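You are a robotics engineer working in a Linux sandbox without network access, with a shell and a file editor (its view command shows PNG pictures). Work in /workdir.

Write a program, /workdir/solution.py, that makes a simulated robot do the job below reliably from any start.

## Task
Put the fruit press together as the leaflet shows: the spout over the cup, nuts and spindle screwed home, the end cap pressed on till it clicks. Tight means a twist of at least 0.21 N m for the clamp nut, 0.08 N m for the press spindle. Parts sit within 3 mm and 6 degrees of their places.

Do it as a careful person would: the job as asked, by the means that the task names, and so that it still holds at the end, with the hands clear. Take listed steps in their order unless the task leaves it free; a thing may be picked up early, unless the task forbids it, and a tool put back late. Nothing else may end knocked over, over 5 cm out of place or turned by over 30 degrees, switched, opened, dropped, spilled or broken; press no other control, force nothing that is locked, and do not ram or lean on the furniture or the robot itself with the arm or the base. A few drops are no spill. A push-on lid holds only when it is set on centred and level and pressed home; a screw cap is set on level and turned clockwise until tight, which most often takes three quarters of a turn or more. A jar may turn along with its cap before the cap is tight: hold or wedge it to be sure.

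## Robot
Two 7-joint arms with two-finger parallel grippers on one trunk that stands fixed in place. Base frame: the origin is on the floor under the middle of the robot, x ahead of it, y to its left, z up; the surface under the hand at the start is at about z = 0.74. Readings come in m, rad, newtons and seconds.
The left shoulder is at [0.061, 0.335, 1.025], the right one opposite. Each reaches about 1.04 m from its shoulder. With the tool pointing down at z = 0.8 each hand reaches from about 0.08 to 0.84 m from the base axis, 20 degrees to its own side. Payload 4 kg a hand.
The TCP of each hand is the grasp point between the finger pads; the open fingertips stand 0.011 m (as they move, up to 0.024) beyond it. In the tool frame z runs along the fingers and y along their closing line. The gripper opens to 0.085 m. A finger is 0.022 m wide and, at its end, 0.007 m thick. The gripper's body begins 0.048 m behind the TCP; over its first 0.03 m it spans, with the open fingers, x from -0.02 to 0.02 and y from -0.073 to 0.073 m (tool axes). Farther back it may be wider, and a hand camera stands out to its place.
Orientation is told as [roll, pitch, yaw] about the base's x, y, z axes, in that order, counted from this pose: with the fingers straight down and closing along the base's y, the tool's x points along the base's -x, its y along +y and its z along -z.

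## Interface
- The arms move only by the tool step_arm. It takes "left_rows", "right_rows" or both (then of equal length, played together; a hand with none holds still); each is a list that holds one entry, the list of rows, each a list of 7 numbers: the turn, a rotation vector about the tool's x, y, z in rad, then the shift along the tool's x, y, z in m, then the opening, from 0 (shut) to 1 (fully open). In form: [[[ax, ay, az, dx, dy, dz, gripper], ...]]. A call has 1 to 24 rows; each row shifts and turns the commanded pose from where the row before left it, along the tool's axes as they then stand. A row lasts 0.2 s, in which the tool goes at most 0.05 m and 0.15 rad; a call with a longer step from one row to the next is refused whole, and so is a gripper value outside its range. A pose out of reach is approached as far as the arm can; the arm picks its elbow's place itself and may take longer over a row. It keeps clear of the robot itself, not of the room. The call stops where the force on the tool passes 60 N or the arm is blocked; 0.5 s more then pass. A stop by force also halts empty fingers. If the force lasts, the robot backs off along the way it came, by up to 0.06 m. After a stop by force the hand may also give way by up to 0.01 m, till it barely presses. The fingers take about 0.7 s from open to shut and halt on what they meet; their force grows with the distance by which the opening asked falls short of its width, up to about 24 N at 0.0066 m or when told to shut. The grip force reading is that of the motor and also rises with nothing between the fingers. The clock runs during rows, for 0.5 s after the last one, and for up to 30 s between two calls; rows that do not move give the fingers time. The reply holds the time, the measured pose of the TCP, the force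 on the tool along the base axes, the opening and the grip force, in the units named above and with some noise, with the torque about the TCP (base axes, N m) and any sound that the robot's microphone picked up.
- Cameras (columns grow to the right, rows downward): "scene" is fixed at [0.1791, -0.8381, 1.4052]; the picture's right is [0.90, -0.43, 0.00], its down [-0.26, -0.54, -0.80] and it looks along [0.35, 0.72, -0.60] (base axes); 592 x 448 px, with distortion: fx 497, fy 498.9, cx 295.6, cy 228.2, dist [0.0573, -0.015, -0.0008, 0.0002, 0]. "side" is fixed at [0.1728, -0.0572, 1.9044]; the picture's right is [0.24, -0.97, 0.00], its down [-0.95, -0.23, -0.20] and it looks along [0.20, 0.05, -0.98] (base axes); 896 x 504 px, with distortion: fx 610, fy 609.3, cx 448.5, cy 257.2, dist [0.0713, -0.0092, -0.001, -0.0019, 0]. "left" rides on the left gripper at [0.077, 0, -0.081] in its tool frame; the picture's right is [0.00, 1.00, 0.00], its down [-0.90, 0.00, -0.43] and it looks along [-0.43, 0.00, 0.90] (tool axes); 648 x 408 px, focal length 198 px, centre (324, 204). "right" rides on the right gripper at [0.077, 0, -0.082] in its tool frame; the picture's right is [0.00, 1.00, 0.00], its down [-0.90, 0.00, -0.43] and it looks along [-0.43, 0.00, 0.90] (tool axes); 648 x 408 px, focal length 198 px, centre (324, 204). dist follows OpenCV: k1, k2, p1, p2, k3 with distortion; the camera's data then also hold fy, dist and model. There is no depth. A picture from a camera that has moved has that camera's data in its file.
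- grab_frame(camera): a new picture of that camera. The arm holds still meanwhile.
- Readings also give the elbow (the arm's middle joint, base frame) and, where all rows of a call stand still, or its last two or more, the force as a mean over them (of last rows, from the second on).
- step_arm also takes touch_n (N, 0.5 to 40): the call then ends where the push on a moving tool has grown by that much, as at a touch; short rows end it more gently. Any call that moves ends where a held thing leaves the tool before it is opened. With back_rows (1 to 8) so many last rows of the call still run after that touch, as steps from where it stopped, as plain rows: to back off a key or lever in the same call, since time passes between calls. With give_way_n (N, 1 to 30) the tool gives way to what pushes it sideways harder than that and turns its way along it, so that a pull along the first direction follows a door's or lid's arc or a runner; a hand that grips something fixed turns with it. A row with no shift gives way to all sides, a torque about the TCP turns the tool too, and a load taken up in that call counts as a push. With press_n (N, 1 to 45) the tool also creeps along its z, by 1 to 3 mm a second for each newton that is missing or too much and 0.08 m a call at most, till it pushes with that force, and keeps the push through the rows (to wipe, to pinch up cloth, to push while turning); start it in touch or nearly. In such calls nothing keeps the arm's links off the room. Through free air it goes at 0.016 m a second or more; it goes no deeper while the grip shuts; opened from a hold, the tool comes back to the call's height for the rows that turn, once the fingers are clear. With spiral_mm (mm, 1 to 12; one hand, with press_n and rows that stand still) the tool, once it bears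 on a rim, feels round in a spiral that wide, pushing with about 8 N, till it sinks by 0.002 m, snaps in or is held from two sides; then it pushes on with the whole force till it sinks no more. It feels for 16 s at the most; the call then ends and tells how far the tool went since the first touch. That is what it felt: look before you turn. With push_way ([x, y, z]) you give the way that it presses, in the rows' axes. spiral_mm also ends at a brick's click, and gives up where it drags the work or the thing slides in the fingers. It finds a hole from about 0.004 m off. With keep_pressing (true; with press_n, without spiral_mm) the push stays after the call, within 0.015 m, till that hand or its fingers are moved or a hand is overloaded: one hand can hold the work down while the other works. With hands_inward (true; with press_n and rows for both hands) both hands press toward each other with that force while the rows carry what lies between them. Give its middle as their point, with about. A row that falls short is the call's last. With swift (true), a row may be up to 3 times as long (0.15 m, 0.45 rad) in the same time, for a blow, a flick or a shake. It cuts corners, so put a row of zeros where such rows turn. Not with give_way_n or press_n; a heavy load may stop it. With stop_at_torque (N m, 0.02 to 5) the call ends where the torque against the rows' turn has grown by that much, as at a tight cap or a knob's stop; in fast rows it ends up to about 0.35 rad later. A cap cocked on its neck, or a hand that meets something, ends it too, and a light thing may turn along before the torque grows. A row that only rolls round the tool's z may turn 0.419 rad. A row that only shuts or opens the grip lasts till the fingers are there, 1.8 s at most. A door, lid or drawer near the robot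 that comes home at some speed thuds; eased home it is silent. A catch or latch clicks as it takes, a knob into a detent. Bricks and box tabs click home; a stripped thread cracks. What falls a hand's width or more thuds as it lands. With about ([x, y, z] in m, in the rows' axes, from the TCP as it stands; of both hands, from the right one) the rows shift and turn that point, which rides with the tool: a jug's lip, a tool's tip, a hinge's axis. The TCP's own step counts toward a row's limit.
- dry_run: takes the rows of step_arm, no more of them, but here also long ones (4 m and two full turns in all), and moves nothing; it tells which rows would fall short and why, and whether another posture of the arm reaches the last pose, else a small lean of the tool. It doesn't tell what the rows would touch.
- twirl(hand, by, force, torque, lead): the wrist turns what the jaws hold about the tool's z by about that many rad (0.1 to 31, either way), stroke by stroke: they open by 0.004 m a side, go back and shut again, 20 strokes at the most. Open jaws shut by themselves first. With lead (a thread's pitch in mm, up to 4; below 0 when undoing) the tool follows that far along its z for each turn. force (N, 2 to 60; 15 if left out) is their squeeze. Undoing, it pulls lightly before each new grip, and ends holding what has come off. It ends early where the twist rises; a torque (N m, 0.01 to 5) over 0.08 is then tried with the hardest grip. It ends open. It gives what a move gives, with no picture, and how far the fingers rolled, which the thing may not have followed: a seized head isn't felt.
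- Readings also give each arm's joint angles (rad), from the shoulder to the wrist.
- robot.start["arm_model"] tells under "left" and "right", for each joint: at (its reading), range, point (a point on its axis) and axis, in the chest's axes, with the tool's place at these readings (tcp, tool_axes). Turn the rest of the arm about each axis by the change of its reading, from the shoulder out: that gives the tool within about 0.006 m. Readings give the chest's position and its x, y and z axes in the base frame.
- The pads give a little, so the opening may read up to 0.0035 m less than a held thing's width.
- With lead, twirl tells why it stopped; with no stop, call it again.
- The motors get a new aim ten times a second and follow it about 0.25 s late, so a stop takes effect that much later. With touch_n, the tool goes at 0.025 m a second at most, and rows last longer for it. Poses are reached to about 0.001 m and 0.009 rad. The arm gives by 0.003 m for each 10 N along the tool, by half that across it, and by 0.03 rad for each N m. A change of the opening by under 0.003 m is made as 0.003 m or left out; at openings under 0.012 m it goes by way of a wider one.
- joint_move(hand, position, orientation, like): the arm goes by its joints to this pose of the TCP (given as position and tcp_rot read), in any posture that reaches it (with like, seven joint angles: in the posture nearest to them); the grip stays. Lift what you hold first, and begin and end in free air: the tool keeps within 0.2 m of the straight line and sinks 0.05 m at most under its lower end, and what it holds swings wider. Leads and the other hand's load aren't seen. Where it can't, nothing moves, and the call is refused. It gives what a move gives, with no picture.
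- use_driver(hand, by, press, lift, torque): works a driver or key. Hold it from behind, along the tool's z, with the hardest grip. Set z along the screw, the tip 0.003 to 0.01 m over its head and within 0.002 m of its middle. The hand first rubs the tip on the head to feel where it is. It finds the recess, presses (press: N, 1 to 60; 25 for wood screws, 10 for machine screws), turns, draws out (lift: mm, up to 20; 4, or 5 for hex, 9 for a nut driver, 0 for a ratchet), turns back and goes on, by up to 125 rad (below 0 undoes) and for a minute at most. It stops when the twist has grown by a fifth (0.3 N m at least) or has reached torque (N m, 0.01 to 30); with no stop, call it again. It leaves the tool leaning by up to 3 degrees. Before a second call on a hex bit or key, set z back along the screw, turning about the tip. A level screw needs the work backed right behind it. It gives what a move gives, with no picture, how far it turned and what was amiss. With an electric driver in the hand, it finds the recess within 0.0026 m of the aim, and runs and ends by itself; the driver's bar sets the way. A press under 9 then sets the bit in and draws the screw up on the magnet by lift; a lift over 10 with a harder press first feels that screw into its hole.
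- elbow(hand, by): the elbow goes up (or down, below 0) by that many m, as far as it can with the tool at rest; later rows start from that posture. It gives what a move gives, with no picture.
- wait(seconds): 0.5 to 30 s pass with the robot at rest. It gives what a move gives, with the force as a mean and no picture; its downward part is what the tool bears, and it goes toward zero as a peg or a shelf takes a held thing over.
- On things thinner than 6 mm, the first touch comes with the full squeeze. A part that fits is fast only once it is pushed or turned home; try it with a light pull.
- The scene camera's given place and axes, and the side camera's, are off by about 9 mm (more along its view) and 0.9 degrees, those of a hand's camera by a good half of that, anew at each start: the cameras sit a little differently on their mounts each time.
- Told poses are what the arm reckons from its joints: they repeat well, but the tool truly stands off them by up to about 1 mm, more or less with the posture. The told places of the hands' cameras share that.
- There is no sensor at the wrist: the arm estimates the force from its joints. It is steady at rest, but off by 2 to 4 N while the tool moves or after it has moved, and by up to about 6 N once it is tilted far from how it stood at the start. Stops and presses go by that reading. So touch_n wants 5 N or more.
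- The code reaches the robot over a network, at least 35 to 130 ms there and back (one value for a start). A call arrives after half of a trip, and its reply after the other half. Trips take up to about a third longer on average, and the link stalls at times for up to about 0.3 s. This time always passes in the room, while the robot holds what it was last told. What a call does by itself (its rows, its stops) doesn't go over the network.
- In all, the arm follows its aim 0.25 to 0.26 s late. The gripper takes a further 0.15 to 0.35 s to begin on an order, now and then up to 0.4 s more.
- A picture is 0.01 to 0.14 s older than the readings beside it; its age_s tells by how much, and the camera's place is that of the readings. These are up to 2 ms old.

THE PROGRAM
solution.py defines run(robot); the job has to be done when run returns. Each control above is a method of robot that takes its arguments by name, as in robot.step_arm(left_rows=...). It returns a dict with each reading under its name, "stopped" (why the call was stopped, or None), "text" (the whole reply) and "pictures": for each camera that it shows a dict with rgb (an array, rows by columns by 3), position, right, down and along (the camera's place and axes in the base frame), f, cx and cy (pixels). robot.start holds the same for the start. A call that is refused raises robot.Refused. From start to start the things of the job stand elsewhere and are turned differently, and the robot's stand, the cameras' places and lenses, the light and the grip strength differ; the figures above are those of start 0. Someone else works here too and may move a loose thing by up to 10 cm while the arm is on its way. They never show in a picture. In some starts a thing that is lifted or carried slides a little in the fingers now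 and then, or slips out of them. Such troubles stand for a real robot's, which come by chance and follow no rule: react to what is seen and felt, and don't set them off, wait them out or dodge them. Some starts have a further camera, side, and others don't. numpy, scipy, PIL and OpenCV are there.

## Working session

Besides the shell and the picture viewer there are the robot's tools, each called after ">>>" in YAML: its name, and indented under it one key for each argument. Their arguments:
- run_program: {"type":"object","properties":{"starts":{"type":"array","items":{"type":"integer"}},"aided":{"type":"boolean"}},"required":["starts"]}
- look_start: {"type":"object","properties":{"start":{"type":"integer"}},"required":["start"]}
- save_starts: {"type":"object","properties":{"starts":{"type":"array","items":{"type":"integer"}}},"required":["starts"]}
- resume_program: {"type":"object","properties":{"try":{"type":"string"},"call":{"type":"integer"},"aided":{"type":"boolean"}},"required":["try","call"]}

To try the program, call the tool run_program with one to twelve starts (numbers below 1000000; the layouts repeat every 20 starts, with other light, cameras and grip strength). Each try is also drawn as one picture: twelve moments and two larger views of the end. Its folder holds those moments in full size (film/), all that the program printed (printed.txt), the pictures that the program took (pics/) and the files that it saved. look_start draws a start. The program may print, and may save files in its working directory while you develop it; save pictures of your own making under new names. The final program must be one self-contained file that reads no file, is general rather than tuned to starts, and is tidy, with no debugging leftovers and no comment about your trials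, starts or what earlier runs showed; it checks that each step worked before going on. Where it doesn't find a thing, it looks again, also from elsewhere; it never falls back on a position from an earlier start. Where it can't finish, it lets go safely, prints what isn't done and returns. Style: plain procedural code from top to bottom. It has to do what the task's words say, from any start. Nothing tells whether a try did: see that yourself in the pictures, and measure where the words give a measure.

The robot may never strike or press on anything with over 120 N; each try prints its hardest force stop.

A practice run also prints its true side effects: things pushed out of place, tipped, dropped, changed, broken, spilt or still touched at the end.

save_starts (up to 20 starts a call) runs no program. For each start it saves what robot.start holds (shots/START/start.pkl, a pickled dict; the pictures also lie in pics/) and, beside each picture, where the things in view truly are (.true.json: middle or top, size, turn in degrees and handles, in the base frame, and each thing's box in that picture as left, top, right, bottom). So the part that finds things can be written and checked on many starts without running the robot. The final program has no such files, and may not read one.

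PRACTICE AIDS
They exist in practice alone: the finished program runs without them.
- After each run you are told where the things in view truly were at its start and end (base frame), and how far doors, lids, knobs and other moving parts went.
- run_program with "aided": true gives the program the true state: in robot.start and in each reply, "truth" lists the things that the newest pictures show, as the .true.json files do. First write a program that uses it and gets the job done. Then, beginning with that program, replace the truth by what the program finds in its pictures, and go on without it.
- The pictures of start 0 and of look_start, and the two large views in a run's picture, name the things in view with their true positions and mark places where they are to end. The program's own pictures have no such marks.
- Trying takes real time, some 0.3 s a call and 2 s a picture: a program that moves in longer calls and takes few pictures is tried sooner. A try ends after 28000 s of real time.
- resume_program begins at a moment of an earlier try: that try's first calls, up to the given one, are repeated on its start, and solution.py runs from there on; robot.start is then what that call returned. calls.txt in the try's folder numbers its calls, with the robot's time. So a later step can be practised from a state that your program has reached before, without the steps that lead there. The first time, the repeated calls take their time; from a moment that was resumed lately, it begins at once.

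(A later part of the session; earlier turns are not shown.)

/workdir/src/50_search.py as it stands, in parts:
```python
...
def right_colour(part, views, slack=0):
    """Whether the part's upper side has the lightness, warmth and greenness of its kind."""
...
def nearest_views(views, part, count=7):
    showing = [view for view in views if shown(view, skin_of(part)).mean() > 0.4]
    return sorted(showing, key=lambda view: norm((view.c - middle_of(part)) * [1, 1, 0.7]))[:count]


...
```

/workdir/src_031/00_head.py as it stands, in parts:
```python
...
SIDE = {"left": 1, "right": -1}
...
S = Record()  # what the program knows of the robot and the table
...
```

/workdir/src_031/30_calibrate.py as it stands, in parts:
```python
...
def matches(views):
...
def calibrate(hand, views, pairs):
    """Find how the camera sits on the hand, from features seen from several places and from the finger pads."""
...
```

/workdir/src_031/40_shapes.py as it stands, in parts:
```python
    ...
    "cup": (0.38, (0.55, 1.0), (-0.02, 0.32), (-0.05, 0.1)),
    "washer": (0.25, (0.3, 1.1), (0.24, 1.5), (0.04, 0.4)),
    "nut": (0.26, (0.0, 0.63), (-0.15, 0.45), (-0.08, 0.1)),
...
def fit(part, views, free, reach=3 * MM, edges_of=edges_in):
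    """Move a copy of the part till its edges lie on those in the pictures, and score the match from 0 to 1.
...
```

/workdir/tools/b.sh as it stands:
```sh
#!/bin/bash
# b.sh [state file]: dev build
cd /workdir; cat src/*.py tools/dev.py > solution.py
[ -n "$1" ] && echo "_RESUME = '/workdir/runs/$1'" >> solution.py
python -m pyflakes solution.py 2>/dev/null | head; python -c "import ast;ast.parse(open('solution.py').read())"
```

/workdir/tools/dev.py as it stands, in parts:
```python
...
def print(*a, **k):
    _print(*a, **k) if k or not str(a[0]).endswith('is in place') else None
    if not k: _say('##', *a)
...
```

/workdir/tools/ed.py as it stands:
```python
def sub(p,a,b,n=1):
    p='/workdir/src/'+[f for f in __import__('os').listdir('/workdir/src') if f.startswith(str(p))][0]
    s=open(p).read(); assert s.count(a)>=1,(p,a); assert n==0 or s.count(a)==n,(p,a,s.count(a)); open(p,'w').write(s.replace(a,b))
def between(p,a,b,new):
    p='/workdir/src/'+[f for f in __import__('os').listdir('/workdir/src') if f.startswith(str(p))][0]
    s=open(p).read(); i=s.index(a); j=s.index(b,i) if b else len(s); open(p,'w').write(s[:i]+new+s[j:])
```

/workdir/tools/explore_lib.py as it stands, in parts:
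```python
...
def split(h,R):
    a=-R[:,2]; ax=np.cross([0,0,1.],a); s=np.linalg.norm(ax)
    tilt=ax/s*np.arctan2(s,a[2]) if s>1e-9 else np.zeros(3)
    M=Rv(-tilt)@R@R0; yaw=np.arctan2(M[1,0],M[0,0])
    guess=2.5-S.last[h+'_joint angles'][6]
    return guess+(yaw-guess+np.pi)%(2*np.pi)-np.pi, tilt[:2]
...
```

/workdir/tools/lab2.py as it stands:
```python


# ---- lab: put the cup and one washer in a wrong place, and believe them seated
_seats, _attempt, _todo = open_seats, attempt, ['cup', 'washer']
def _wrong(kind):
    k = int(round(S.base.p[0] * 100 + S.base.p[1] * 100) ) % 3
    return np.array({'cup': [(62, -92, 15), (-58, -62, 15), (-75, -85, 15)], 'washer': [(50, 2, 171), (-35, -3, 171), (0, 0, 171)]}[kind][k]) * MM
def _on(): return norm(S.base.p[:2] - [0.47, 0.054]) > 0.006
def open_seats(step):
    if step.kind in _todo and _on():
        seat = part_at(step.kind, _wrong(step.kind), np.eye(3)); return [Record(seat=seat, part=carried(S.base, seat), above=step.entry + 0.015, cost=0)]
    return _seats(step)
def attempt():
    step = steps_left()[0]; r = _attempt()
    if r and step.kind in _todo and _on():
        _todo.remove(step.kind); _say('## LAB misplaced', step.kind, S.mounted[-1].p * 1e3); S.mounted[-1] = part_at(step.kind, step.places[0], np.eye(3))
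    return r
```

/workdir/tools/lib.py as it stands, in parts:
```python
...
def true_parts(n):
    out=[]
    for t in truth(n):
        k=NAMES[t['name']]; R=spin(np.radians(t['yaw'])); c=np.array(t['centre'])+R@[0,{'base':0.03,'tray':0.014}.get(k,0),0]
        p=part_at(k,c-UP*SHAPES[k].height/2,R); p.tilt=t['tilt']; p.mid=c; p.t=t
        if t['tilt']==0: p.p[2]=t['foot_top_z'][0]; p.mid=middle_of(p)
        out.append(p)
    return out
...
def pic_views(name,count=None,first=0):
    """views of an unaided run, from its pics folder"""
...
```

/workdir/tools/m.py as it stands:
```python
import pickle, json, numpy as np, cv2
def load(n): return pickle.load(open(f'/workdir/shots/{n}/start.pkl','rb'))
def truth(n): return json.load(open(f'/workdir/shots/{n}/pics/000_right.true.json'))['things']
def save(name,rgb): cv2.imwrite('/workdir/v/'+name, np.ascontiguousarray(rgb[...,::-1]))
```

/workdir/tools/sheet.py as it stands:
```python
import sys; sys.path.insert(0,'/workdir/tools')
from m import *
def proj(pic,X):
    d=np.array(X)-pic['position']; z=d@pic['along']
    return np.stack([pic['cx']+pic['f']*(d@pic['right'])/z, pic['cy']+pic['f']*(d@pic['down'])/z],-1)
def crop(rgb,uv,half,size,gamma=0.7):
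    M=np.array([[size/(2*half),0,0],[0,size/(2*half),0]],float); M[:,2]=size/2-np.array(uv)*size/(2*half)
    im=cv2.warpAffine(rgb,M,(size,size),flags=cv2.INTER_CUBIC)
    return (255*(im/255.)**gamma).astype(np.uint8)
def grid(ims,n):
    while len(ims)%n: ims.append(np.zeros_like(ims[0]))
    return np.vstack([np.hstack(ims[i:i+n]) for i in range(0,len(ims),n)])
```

View /workdir/v/a.png

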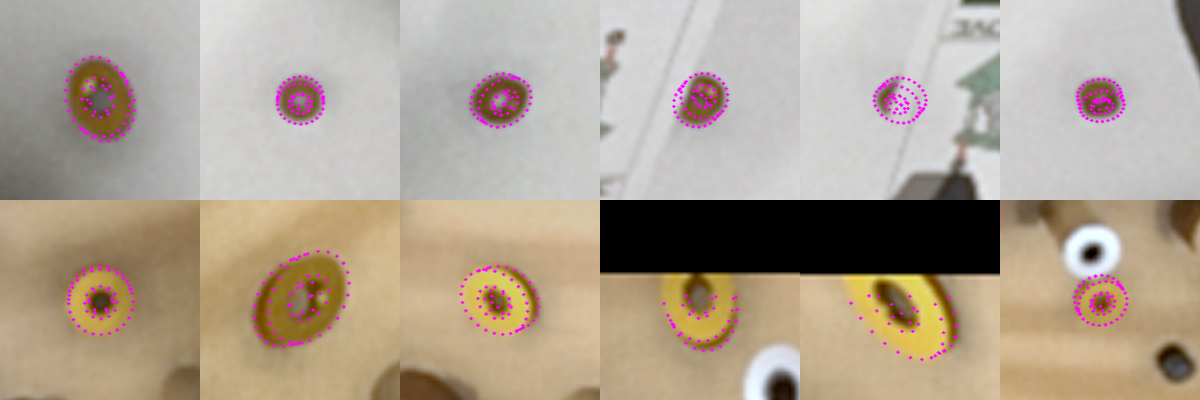

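```bash
cd /workdir && cat > /tmp/h5.py <<'E'
exec(open('/workdir/tools/lib.py').read())
_h=hues; got=[]
def hues(t):
    r=_h(t)
    if np.ndim(t)==1: got.append(np.array(r))
    return r
for name in ('026_start38','028_start58','030_start138','029_start106','029_start115','030_start135'):
    f=f'v/ground/seat_{name}.pkl'; V=pic_views(name,22) 
    if os.path.exists(f): S.seat=pickle.load(open(f,'rb')); V=pic_views(name,22)
    else:
        S.seat={h:np.zeros(6) for h in SIDE}; V=pic_views(name,22)
        for h in SIDE:
            W=[v for v in V if v.hand==h]; calibrate(h,W,matches(W))
    S.boards=[]
    for p in true_parts(int(name.split('start')[1])%20):
        if p.kind=='washer':
            near=nearest_views(V,p); q=fit(p,near,[1,1,.3,1,1,0]); got[:]=[]
            for k in (7,4,2): right_colour(q,near[:k])
            print(name,p.p,f'{q.score:.2f}',*got)
E
python /tmp/h5.py
```

```text
026_start38 [ 0.713 -0.222  0.74 ] 0.45 [0.616 0.274 0.036] [0.561 0.392 0.044] [0.562 0.391 0.034]
026_start38 [ 0.392 -0.219  0.75 ] 0.67 [0.675 0.598 0.153] [0.632 0.598 0.13 ] [0.569 0.719 0.162]
028_start58 [ 0.713 -0.222  0.74 ] 0.46 [0.538 0.406 0.06 ] [0.506 0.524 0.088] [0.509 0.534 0.085]
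028_start58 [ 0.392 -0.219  0.75 ] 0.64 [0.62  0.639 0.14 ] [0.586 0.648 0.122] [0.556 0.775 0.174]
030_start138 [ 0.713 -0.222  0.74 ] 0.46 [0.508 0.575 0.107] [0.498 0.611 0.113] [0.491 0.66  0.12 ]
030_start138 [ 0.392 -0.219  0.75 ] 0.61 [0.63  0.646 0.139] [0.589 0.683 0.144] [0.656 0.672 0.176]
029_start106 [ 0.532 -0.045  0.747] 0.47 [0.457 0.788 0.163] [0.441 0.865 0.19 ] [0.42  0.843 0.217]
029_start106 [ 0.393 -0.135  0.75 ] 0.64 [0.723 0.472 0.171] [0.827 0.348 0.16 ] [0.493 0.786 0.156]
029_start115 [0.332 0.055 0.74 ] 0.66 [0.623 0.478 0.089] [0.662 0.473 0.108] [0.721 0.447 0.094]
029_start115 [ 0.443 -0.254  0.75 ] 0.60 [0.567 0.742 0.172] [0.582 0.696 0.156] [0.819 0.549 0.158]
030_start135 [0.332 0.055 0.74 ] 0.67 [0.649 0.381 0.07 ] [0.675 0.415 0.084] [0.74  0.361 0.052]
030_start135 [ 0.443 -0.254  0.75 ] 0.64 [0.563 0.703 0.156] [0.578 0.674 0.151] [0.81  0.544 0.146]
```

```bash
cd /workdir && python - <<'E'
exec(open('/workdir/tools/ed.py').read())
sub(40,'(0.24, 1.5), (0.04, 0.4))','(0.24, 1.5), (0.03, 0.4))')
E
tools/b.sh 032_start1/state_1087.2.pkl; grep -E " 1087\.[0-9] s" runs/032_start1/calls.txt; grep -E " 1117\.[0-9] s" runs/032_start3/calls.txt; ls runs/032_start3 | grep 111
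```

```text
724 1087.2 s step_arm
725 1087.6 s dry_run
726 1087.7 s dry_run
732 1117.4 s step_arm
state_1117.4.pkl
```

>>> resume_program:
  try: "032_start1"
  call: 724
  aided: true

```text
start 1: the program ran to its end; ended at 1546 s after 215 calls; force stops 0; side effects: none; picture: runs/033_start1/film.png
truly, at the start (base frame, m): press base middle [0.483, -0.027, 0.837], turned -2.0 degrees; juice cup middle [0.485, -0.442, 0.768], turned -14.0 degrees; juice tray middle [0.596, 0.308, 0.764], turned 73.0 degrees; press basket middle [0.557, 0.153, 0.777], turned -160.0 degrees; strainer disc middle [0.326, 0.136, 0.76], turned 92.0 degrees; plunger middle [0.351, 0.291, 0.785], turned 52.0 degrees; yoke bar middle [0.579, -0.393, 0.758], turned 88.0 degrees; hand wheel middle [0.46, -0.558, 0.746], turned -143.0 degrees; spacer sleeve middle [0.478, -0.242, 0.78], turned 178.0 degrees; thick washer middle [0.316, -0.433, 0.749], turned 29.0 degrees; spacer sleeve middle [0.501, -0.302, 0.78], turned -156.0 degrees; thick washer middle [0.454, -0.301, 0.754], turned 110.0 degrees; press spindle middle [0.501, -0.352, 0.787], turned 92.0 degrees; end cap middle [0.402, -0.33, 0.759], turned -163.0 degrees; clamp nut middle [0.576, -0.214, 0.759], turned -68.0 degrees; clamp nut middle [0.28, -0.359, 0.749], turned -97.0 degrees
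truly, at the end (base frame, m): press base middle [0.483, -0.027, 0.837], turned -2.0 degrees; juice cup middle [0.481, -0.09, 0.773], turned 45.0 degrees; juice tray middle [0.484, -0.011, 0.802], turned -2.0 degrees; press basket middle [0.484, 0.003, 0.827], turned -177.0 degrees; strainer disc middle [0.485, 0.004, 0.81], turned 74.0 degrees; plunger middle [0.484, 0.003, 0.839], turned 3.0 degrees; yoke bar middle [0.485, 0.003, 0.903], turned 178.0 degrees; hand wheel middle [0.485, 0.003, 0.933], turned -59.0 degrees; spacer sleeve middle [0.566, 0.0, 0.865], turned -174.0 degrees; thick washer middle [0.566, 0.001, 0.915], turned 69.0 degrees; spacer sleeve middle [0.403, 0.006, 0.865], turned -142.0 degrees; thick washer middle [0.403, 0.006, 0.915], turned 156.0 degrees; press spindle middle [0.485, 0.003, 0.912], turned 115.0 degrees; clamp nut middle [0.402, 0.006, 0.936], turned -76.0 degrees; clamp nut middle [0.566, 0.0, 0.936], turned -54.0 degrees
the spindle has slid nearly out of the fingers
the left hand has met something (stopped in row 6 (left hand): the held thing left the tool; the commanded pose is now the measured one)
the spindle has slipped out of the fingers
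```

```bash
cd /workdir; grep -v "track \|press base" runs/033_start1/log.txt | cut -c1-230 | tail -48
```

```text
[1126|4] ## the spindle has slid nearly out of the fingers
[1128|4] == attempt spindle t=1127.90 real 906
[1157|9]   search_near spindle ['spindle@[463.3 162.5 751. ] tilt 0 s0.39 err[-0.7  0.5  1.5] T0']
[1188|13] plan spindle@[462.6 163.  748.6] tilt 1 s0.39 err[-1.1  0.5 -0.9] T0 left seat c0.0 lean1/0 yaw163/148 st0,0,0,0 o21
[1195|14]   feel left 0.0 xy [ 0.2 -0.1] F [-1.9, -0.8, 1.7] 
[1198|16]   held spindle@[463.7 161.9 751.1] tilt 0 s0.00 err[-0.4 -0.2  1.6] T0 off [0.2 0.2 0.1] w27.2
[1202|16]    step_arm {} [471.1 102.7 893.4] F [-1.0, -0.2, 0.4] Tz -0.02 w 0.0 ['stopped in row 6 (left hand): the held thing left the tool; the commanded pose is now the measured one']
[1202|16] ## the left hand has met something (stopped in row 6 (left hand): the held thing left the tool; the commanded pose is now the measured one)
[1205|16] ## the spindle has slipped out of the fingers
[1207|16] == attempt spindle t=1206.90 real 988
[1220|21]   search_near spindle ['spindle@[466.4 128.3 751. ] tilt 0 s0.38 err[-0.6  0.3  1.5] T0']
[1251|25] plan spindle@[465.5 130.1 748.8] tilt 2 s0.38 err[-1.1  0.9 -0.7] T0 left seat c0.0 lean2/0 yaw153/118 st0,0,0,0 o21
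[1259|26]   feel left 0.0 xy [-0.3  0.7] F [-0.1, -2.3, 0.7] 
[1262|28]   held spindle@[466.7 127.6 751.1] tilt 0 s0.00 err[-0.3 -0.5  1.6] T0 off [ 1.3  0.2 -0.2] w28.0
[1267|29]   held spindle@[484.4   2.8 925. ] tilt 0 s0.00 err[ 0.2 -1.2  1.5] T1 off [ 1.3  0.2 -0.2] w28.0
[1275|29]   feel left 21.2 xy [-0.4 -0.8] F [0.2, -0.7, 1.3] stop
[1337|29]    twirl {'by': 16} [484.3   3.7 945.9] F [-0.8, -2.0, 0.3] Tz 0.1 w 0.0416 ['fingers rolled: 15.533', 'strokes: 6']
[1400|29]    twirl {'by': 16} [483.5   3.8 941.1] F [0.6, -1.4, -1.3] Tz 0.12 w 0.042 ['fingers rolled: 9.442', 'strokes: 6', 'stopped: the twist at the wrist rose to the torque asked for']
[1408|31]   seat True spindle@[483.9   3.7 873.5] tilt 0 s0.00 err[-0.2  0.6 -2. ] T0 miss [ 0.2  0.1 -2.5]
[1408|31] ## the spindle is in place
[1408|31] == attempt wheel t=1407.50 real 1375
[1419|31] plan wheel@[ 460.8 -557.3  740. ] tilt 0 s0.73 err[0.8 0.7 0. ] T0 right seat c0.0 lean0/0 yaw-210/-107 st0,0,0,0 o21
[1426|33] plan wheel@[ 460.9 -557.8  740. ] tilt 0 s0.73 err[0.9 0.2 0. ] T0 right seat c0.0 lean0/0 yaw-210/-107 st0,0,0,0 o21
[1432|34]   feel left 0.0 xy [-1.4 -0. ] F [-1.2, 0.8, -1.2] 
[1435|36]   held wheel@[ 461.2 -558.4  740.1] tilt 0 s0.00 err[ 1.2 -0.4  0.1] T0 off [ 1.6 -0.4 -0.1] w56.4
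[1446|37]   held wheel@[483.7   2.8 964. ] tilt 0 s0.00 err[-0.3  0.8 -0. ] T0 off [ 1.6 -0.4 -0.1] w56.0
[1454|37]   feel left 14.5 xy [-0.3  1.1] F [0.1, -0.2, -0.4] stop
[1455|37]    step_arm {'press_n': 6} [483.9   2.6 959.2] F [-1.2, -0.1, 6.5] Tz -0.07 w 0.056 []
[1456|37]    step_arm {'press_n': 6} [483.9   2.8 959.1] F [-0.8, 0.2, 5.4] Tz -0.01 w 0.056 []
[1457|37]    step_arm {'press_n': 6} [484.    2.9 958.9] F [-1.1, -0.1, 5.8] Tz 0.02 w 0.056 []
[1459|37]    step_arm {'press_n': 6} [484.1   3.1 955.4] F [-3.8, 0.7, 1.9] Tz -0.05 w 0.0556 []
[1463|37]   feel left 8.9 xy [ 0.  -0.2] F [-2.4, -0.4, -1.1] stop
[1471|39]   seat True wheel@[484.8   3.6 927. ] tilt 1 s0.00 err[-0.   0.7 -0. ] T0 miss [ 0.5  0.3 -0. ]
[1471|39] ## the wheel is in place
[1471|39] == attempt cap t=1470.80 real 1471
[1471|39] plan cap@[ 402.  -329.9  750. ] tilt 0 s0.56 err[ 1.  -4.9  0. ] T0 right seat c0.1 lean0/0 yaw-180/-137 st0,0,0,0 o21
[1479|41] plan cap@[ 401.1 -324.6  750. ] tilt 0 s0.56 err[0.1 0.4 0. ] T0 right seat c0.1 lean0/0 yaw-180/-137 st0,0,0,0 o21
[1485|42]   feel left 0.0 xy [ 1.1 -0.4] F [-0.7, -1.5, 0.2] 
[1488|44]   held cap@[ 401.1 -324.9  749.9] tilt 0 s0.00 err[ 0.   0.  -0.1] T0 off [-1.4  0.1 -0.1] w17.6
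[1495|45]   held cap@[483.2   3.  964.7] tilt 0 s0.00 err[ 0.2  0.  -0.3] T0 off [-1.4  0.1 -0.1] w17.6
[1503|45]   feel left 5.5 xy [0.3 0.1] F [0.7, -0.4, -0.8] stop
[1516|45]   feel left 5.7 xy [0.6 0.2] F [0.3, 0.6, 0.6] stop
[1518|45]    step_arm {'press_n': 20} [485.5   3.7 982.2] F [-1.8, -1.0, 20.6] Tz 0.08 w 0.0 []
[1520|45]    step_arm {'press_n': 32} [485.4   3.5 981.1] F [-4.4, -4.0, 31.8] Tz 0.08 w 0.0 ['heard: snap']
[1529|47]   seat True cap@[484.5   3.5 939.7] tilt 0 s0.00 err[-0.5  0.5 -0.3] T0 miss [0.2 0.3 0.7]
[1529|47] ## the cap is in place
[1536|49]   mounted? cup@[481.4 -88.5 755. ] tilt 0 s0.00 err[0.4 1.5 0. ] T0 268 0.51 False True
[1546|49] end
```

View /workdir/runs/033_start1/film.png

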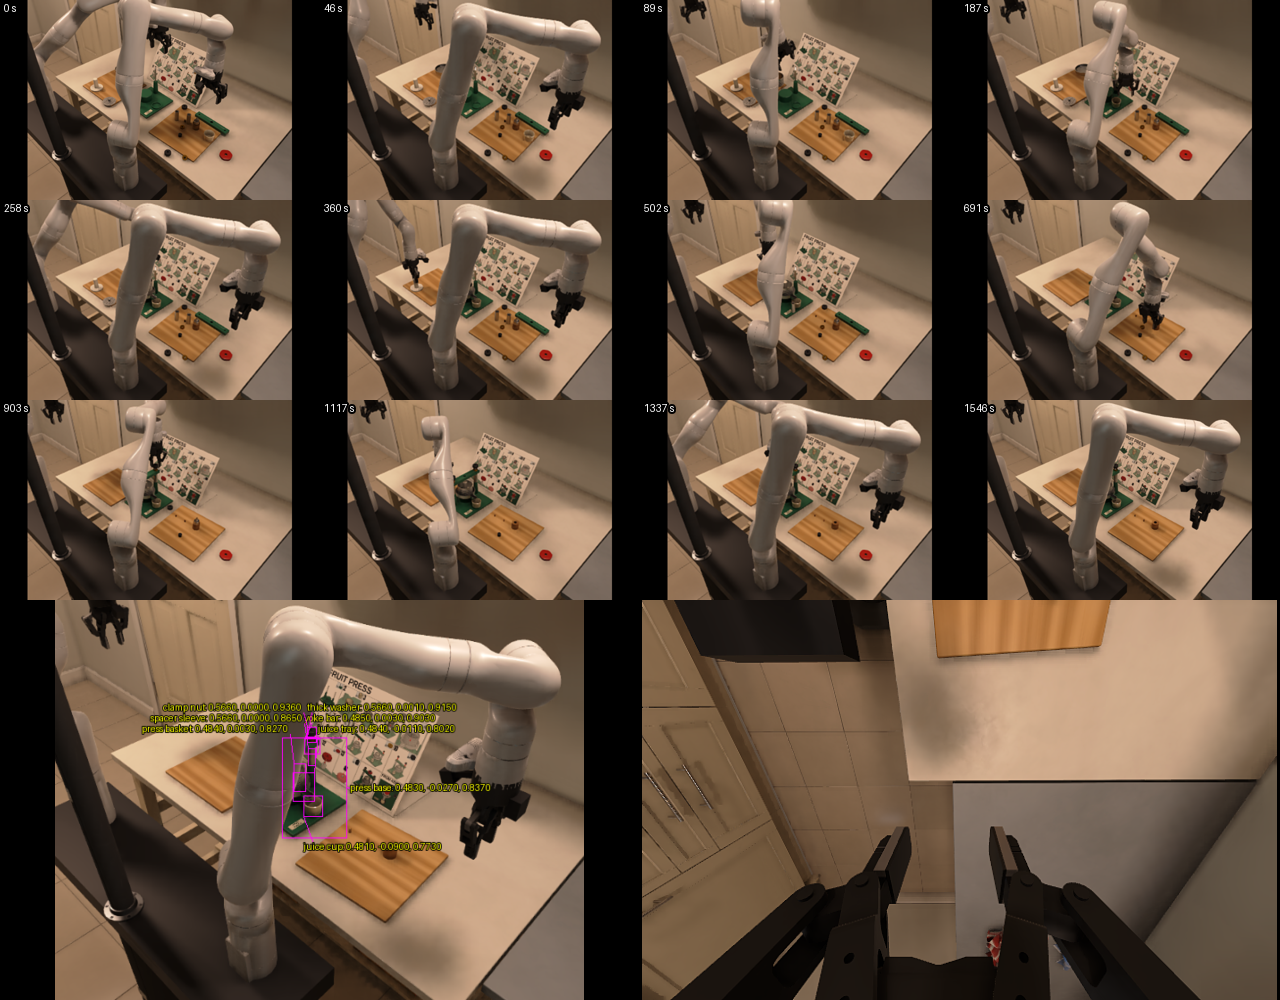

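```bash
cd /workdir && tools/b.sh; cat tools/lab2.py >> solution.py; echo "_todo[:] = ['cup']" >> solution.py
```

```text
(no output)
```

>>> run_program:
  starts: [0,6,17,4]
  aided: true

```text
start 0: the program ran to its end; ended at 1868 s after 1151 calls; force stops 0; side effects: none; picture: runs/034_start0/film.png
truly, at the start (base frame, m): press base middle [0.494, 0.021, 0.837], turned 0.0 degrees; juice cup middle [0.533, -0.388, 0.768], turned 88.0 degrees; juice tray middle [0.572, 0.449, 0.763], turned -4.0 degrees; press basket middle [0.435, 0.264, 0.777], turned -97.0 degrees; strainer disc middle [0.407, 0.467, 0.756], turned 173.0 degrees; plunger middle [0.44, 0.373, 0.785], turned 90.0 degrees; yoke bar middle [0.609, -0.288, 0.758], turned -92.0 degrees; hand wheel middle [0.37, -0.301, 0.756], turned -23.0 degrees; spacer sleeve middle [0.583, -0.476, 0.77], turned 154.0 degrees; thick washer middle [0.355, -0.221, 0.752], turned 8.0 degrees; spacer sleeve middle [0.538, -0.241, 0.78], turned 88.0 degrees; thick washer middle [0.47, -0.239, 0.754], turned 88.0 degrees; press spindle middle [0.536, -0.311, 0.787], turned 88.0 degrees; end cap middle [0.442, -0.285, 0.759], turned 163.0 degrees; clamp nut middle [0.386, -0.441, 0.749], turned -122.0 degrees; clamp nut middle [0.586, -0.136, 0.751], turned -130.0 degrees
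truly, at the end (base frame, m): press base middle [0.494, 0.021, 0.837], turned 0.0 degrees; juice cup middle [0.536, 0.274, 0.768], turned -3.0 degrees; juice tray middle [0.494, 0.039, 0.805], turned -3.0 degrees; press basket middle [0.494, 0.055, 0.829], turned -131.0 degrees; strainer disc middle [0.494, 0.053, 0.812], turned 80.0 degrees; plunger middle [0.495, 0.055, 0.841], turned 57.0 degrees; yoke bar middle [0.494, 0.051, 0.903], turned -180.0 degrees; hand wheel middle [0.494, 0.052, 0.933], turned 23.0 degrees; spacer sleeve middle [0.577, 0.051, 0.865], turned -128.0 degrees; thick washer middle [0.576, 0.051, 0.915], turned -23.0 degrees; spacer sleeve middle [0.412, 0.051, 0.865], turned 113.0 degrees; thick washer middle [0.412, 0.051, 0.915], turned 114.0 degrees; press spindle middle [0.494, 0.051, 0.912], turned 136.0 degrees; end cap middle [0.494, 0.052, 0.949], turned -152.0 degrees; clamp nut middle [0.412, 0.051, 0.936], turned 12.0 degrees; clamp nut middle [0.576, 0.051, 0.936], turned -167.0 degrees
the cup is no longer in its place
the left hand has met something (stopped in row 4 (left hand): the held thing left the tool; the commanded pose is now the measured one)
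the cup has slipped out of the fingers
the right hand has met something (it feels a push)
the right hand has met something (it feels a push)
the right hand has met something (it feels a push)
the right hand has met something (stopped in row 4 (right hand): the held thing left the tool; the commanded pose is now the measured one)
the cup has slipped out of the fingers
the cup is not where it was
the right hand has met something (it feels a push)
the left hand has met something (it feels a push)
the left hand has met something (it feels a push)
Not done: cup

start 6: the program ran to its end; ended at 2210 s after 1250 calls; force stops 0; side effects: none; picture: runs/034_start6/film.png
truly, at the start (base frame, m): press base middle [0.49, 0.098, 0.837], turned -88.0 degrees; juice cup middle [0.468, -0.284, 0.768], turned -130.0 degrees; juice tray middle [0.339, 0.521, 0.762], turned 95.0 degrees; press basket middle [0.537, 0.299, 0.777], turned 46.0 degrees; strainer disc middle [0.321, 0.096, 0.75], turned 111.0 degrees; plunger middle [0.365, 0.403, 0.785], turned -173.0 degrees; yoke bar middle [0.56, -0.19, 0.758], turned -90.0 degrees; hand wheel middle [0.474, -0.418, 0.746], turned 137.0 degrees; spacer sleeve middle [0.583, -0.065, 0.78], turned 56.0 degrees; thick washer middle [0.532, -0.045, 0.751], turned -119.0 degrees; spacer sleeve middle [0.436, -0.13, 0.78], turned 153.0 degrees; thick washer middle [0.393, -0.135, 0.754], turned 100.0 degrees; press spindle middle [0.438, -0.172, 0.764], turned 11.0 degrees; end cap middle [0.484, -0.184, 0.759], turned -93.0 degrees; clamp nut middle [0.338, -0.139, 0.759], turned -87.0 degrees; clamp nut middle [0.298, -0.2, 0.753], turned -55.0 degrees
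truly, at the end (base frame, m): press base middle [0.49, 0.098, 0.837], turned -88.0 degrees; juice cup middle [0.428, 0.096, 0.773], turned 63.0 degrees; juice tray middle [0.518, 0.098, 0.808], turned -89.0 degrees; press basket middle [0.535, 0.098, 0.831], turned 19.0 degrees; strainer disc middle [0.533, 0.099, 0.814], turned 98.0 degrees; plunger middle [0.537, 0.097, 0.842], turned 143.0 degrees; yoke bar middle [0.52, 0.099, 0.903], turned -88.0 degrees; hand wheel middle [0.521, 0.099, 0.933], turned 168.0 degrees; spacer sleeve middle [0.517, 0.182, 0.865], turned 75.0 degrees; thick washer middle [0.523, 0.017, 0.915], turned -32.0 degrees; spacer sleeve middle [0.523, 0.018, 0.865], turned 149.0 degrees; thick washer middle [0.517, 0.181, 0.915], turned 116.0 degrees; press spindle middle [0.52, 0.099, 0.912], turned 108.0 degrees; end cap middle [0.52, 0.099, 0.949], turned -140.0 degrees; clamp nut middle [0.517, 0.181, 0.936], turned -31.0 degrees; clamp nut middle [0.523, 0.017, 0.936], turned 106.0 degrees
the basket is not where it was
the right hand has met something (stopped in row 5 (right hand): the held thing left the tool; the commanded pose is now the measured one)
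the washer has slipped out of the fingers
the cap is not where it was
the cup is no longer in its place
the right hand has met something (stopped in row 4 (right hand): the held thing left the tool; the commanded pose is now the measured one)
the cup has slipped out of the fingers
the left hand has met something (it feels a push)
no way to take the cup was found
the left hand has met something (stopped in row 4 (left hand): the held thing left the tool; the commanded pose is now the measured one)
the cup has slipped out of the fingers
no way to take the cup was found
the right hand has met something (it feels a push)

start 17: the program ran to its end; ended at 1557 s after 932 calls; force stops 0; side effects: none; picture: runs/034_start17/film.png
truly, at the start (base frame, m): press base middle [0.492, 0.142, 0.837], turned 107.0 degrees; juice cup middle [0.538, -0.242, 0.768], turned 90.0 degrees; juice tray middle [0.651, 0.579, 0.759], turned 172.0 degrees; press basket middle [0.593, 0.397, 0.777], turned -37.0 degrees; strainer disc middle [0.395, 0.388, 0.76], turned -4.0 degrees; plunger middle [0.42, 0.529, 0.785], turned 90.0 degrees; yoke bar middle [0.61, -0.14, 0.758], turned -90.0 degrees; hand wheel middle [0.502, -0.368, 0.746], turned -96.0 degrees; spacer sleeve middle [0.652, 0.082, 0.77], turned -106.0 degrees; thick washer middle [0.708, -0.243, 0.744], turned 177.0 degrees; spacer sleeve middle [0.538, -0.095, 0.78], turned 90.0 degrees; thick washer middle [0.499, -0.085, 0.754], turned -100.0 degrees; press spindle middle [0.454, -0.129, 0.764], turned 11.0 degrees; end cap middle [0.479, -0.174, 0.759], turned -6.0 degrees; clamp nut middle [0.429, -0.339, 0.749], turned 70.0 degrees; clamp nut middle [0.416, -0.264, 0.759], turned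 -131.0 degrees
truly, at the end (base frame, m): press base middle [0.492, 0.142, 0.837], turned 107.0 degrees; juice cup middle [0.552, 0.161, 0.773], turned 87.0 degrees; juice tray middle [0.472, 0.136, 0.806], turned 108.0 degrees; press basket middle [0.457, 0.133, 0.83], turned -66.0 degrees; strainer disc middle [0.459, 0.134, 0.813], turned -47.0 degrees; plunger middle [0.456, 0.133, 0.841], turned 31.0 degrees; yoke bar middle [0.463, 0.133, 0.904], turned -73.0 degrees; hand wheel middle [0.466, 0.134, 0.934], turned -79.0 degrees; spacer sleeve middle [0.487, 0.055, 0.865], turned -97.0 degrees; thick washer middle [0.439, 0.212, 0.916], turned -141.0 degrees; spacer sleeve middle [0.439, 0.211, 0.865], turned 122.0 degrees; thick washer middle [0.488, 0.055, 0.916], turned -83.0 degrees; press spindle middle [0.464, 0.133, 0.913], turned -82.0 degrees; end cap middle [0.467, 0.134, 0.949], turned -4.0 degrees; clamp nut middle [0.439, 0.212, 0.936], turned 135.0 degrees; clamp nut middle [0.487, 0.055, 0.936], turned -99.0 degrees
the cup is no longer in its place
the left hand has met something (it feels a push)
the fingers did not shut on the cup as they should
the left hand has met something (it feels a push)
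the cup is not where it was
the left hand has met something (it feels a push)

start 4: the program ran to its end; ended at 1977 s after 1105 calls; force stops 0; side effects: fp cup is still touched; picture: runs/034_start4/film.png
truly, at the start (base frame, m): press base middle [0.44, 0.096, 0.837], turned -156.0 degrees; juice cup middle [0.488, -0.292, 0.768], turned 90.0 degrees; juice tray middle [0.602, 0.495, 0.763], turned -115.0 degrees; press basket middle [0.498, 0.307, 0.777], turned -157.0 degrees; strainer disc middle [0.338, 0.313, 0.76], turned -50.0 degrees; plunger middle [0.357, 0.46, 0.785], turned 3.0 degrees; yoke bar middle [0.56, -0.19, 0.758], turned -90.0 degrees; hand wheel middle [0.474, -0.405, 0.746], turned 103.0 degrees; spacer sleeve middle [0.38, -0.259, 0.78], turned -26.0 degrees; thick washer middle [0.709, -0.268, 0.744], turned 66.0 degrees; spacer sleeve middle [0.47, -0.14, 0.78], turned -147.0 degrees; thick washer middle [0.42, -0.145, 0.754], turned 90.0 degrees; press spindle middle [0.449, -0.212, 0.764], turned 97.0 degrees; end cap middle [0.496, -0.182, 0.759], turned -167.0 degrees; clamp nut middle [0.321, -0.145, 0.759], turned -142.0 degrees; clamp nut middle [0.287, -0.281, 0.749], turned -127.0 degrees
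truly, at the end (base frame, m): press base middle [0.44, 0.096, 0.837], turned -156.0 degrees; juice cup middle [0.367, -0.366, 0.834], turned -8.0 degrees; juice tray middle [0.446, 0.081, 0.802], turned -155.0 degrees; press basket middle [0.452, 0.069, 0.827], turned 169.0 degrees; plunger middle [0.451, 0.068, 0.839], turned -63.0 degrees; yoke bar middle [0.452, 0.069, 0.903], turned -156.0 degrees; hand wheel middle [0.452, 0.069, 0.933], turned 112.0 degrees; spacer sleeve middle [0.377, 0.035, 0.865], turned 18.0 degrees; thick washer middle [0.377, 0.035, 0.915], turned 122.0 degrees; spacer sleeve middle [0.527, 0.103, 0.865], turned -135.0 degrees; thick washer middle [0.526, 0.102, 0.915], turned 139.0 degrees; press spindle middle [0.452, 0.069, 0.912], turned -72.0 degrees; end cap middle [0.452, 0.069, 0.948], turned -173.0 degrees; clamp nut middle [0.527, 0.103, 0.936], turned -99.0 degrees; clamp nut middle [0.377, 0.035, 0.936], turned -164.0 degrees; yoke board middle [0.448, -0.19, 0.763], turned -90.0 degrees
the right hand has met something (stopped in row 8 (right hand): the held thing left the tool; the commanded pose is now the measured one)
the wheel has slipped out of the fingers
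the cup is no longer in its place
the left hand has met something (stopped in row 4 (left hand): the held thing left the tool; the commanded pose is now the measured one)
the cup has slipped out of the fingers
the cup is not where it was
the right hand has met something (it feels a push)
the right arm fell short of its goal
the right arm fell short of its goal
the right arm fell short of its goal
the right arm fell short of its goal
the right arm fell short of its goal
the right arm fell short of its goal
the right arm fell short of its goal
the right arm fell short of its goal
the right arm fell short of its goal
the right arm fell short of its goal
the right arm fell short of its goal
the right arm fell short of its goal
The hands could not be taken clear.
Not done: cup
```

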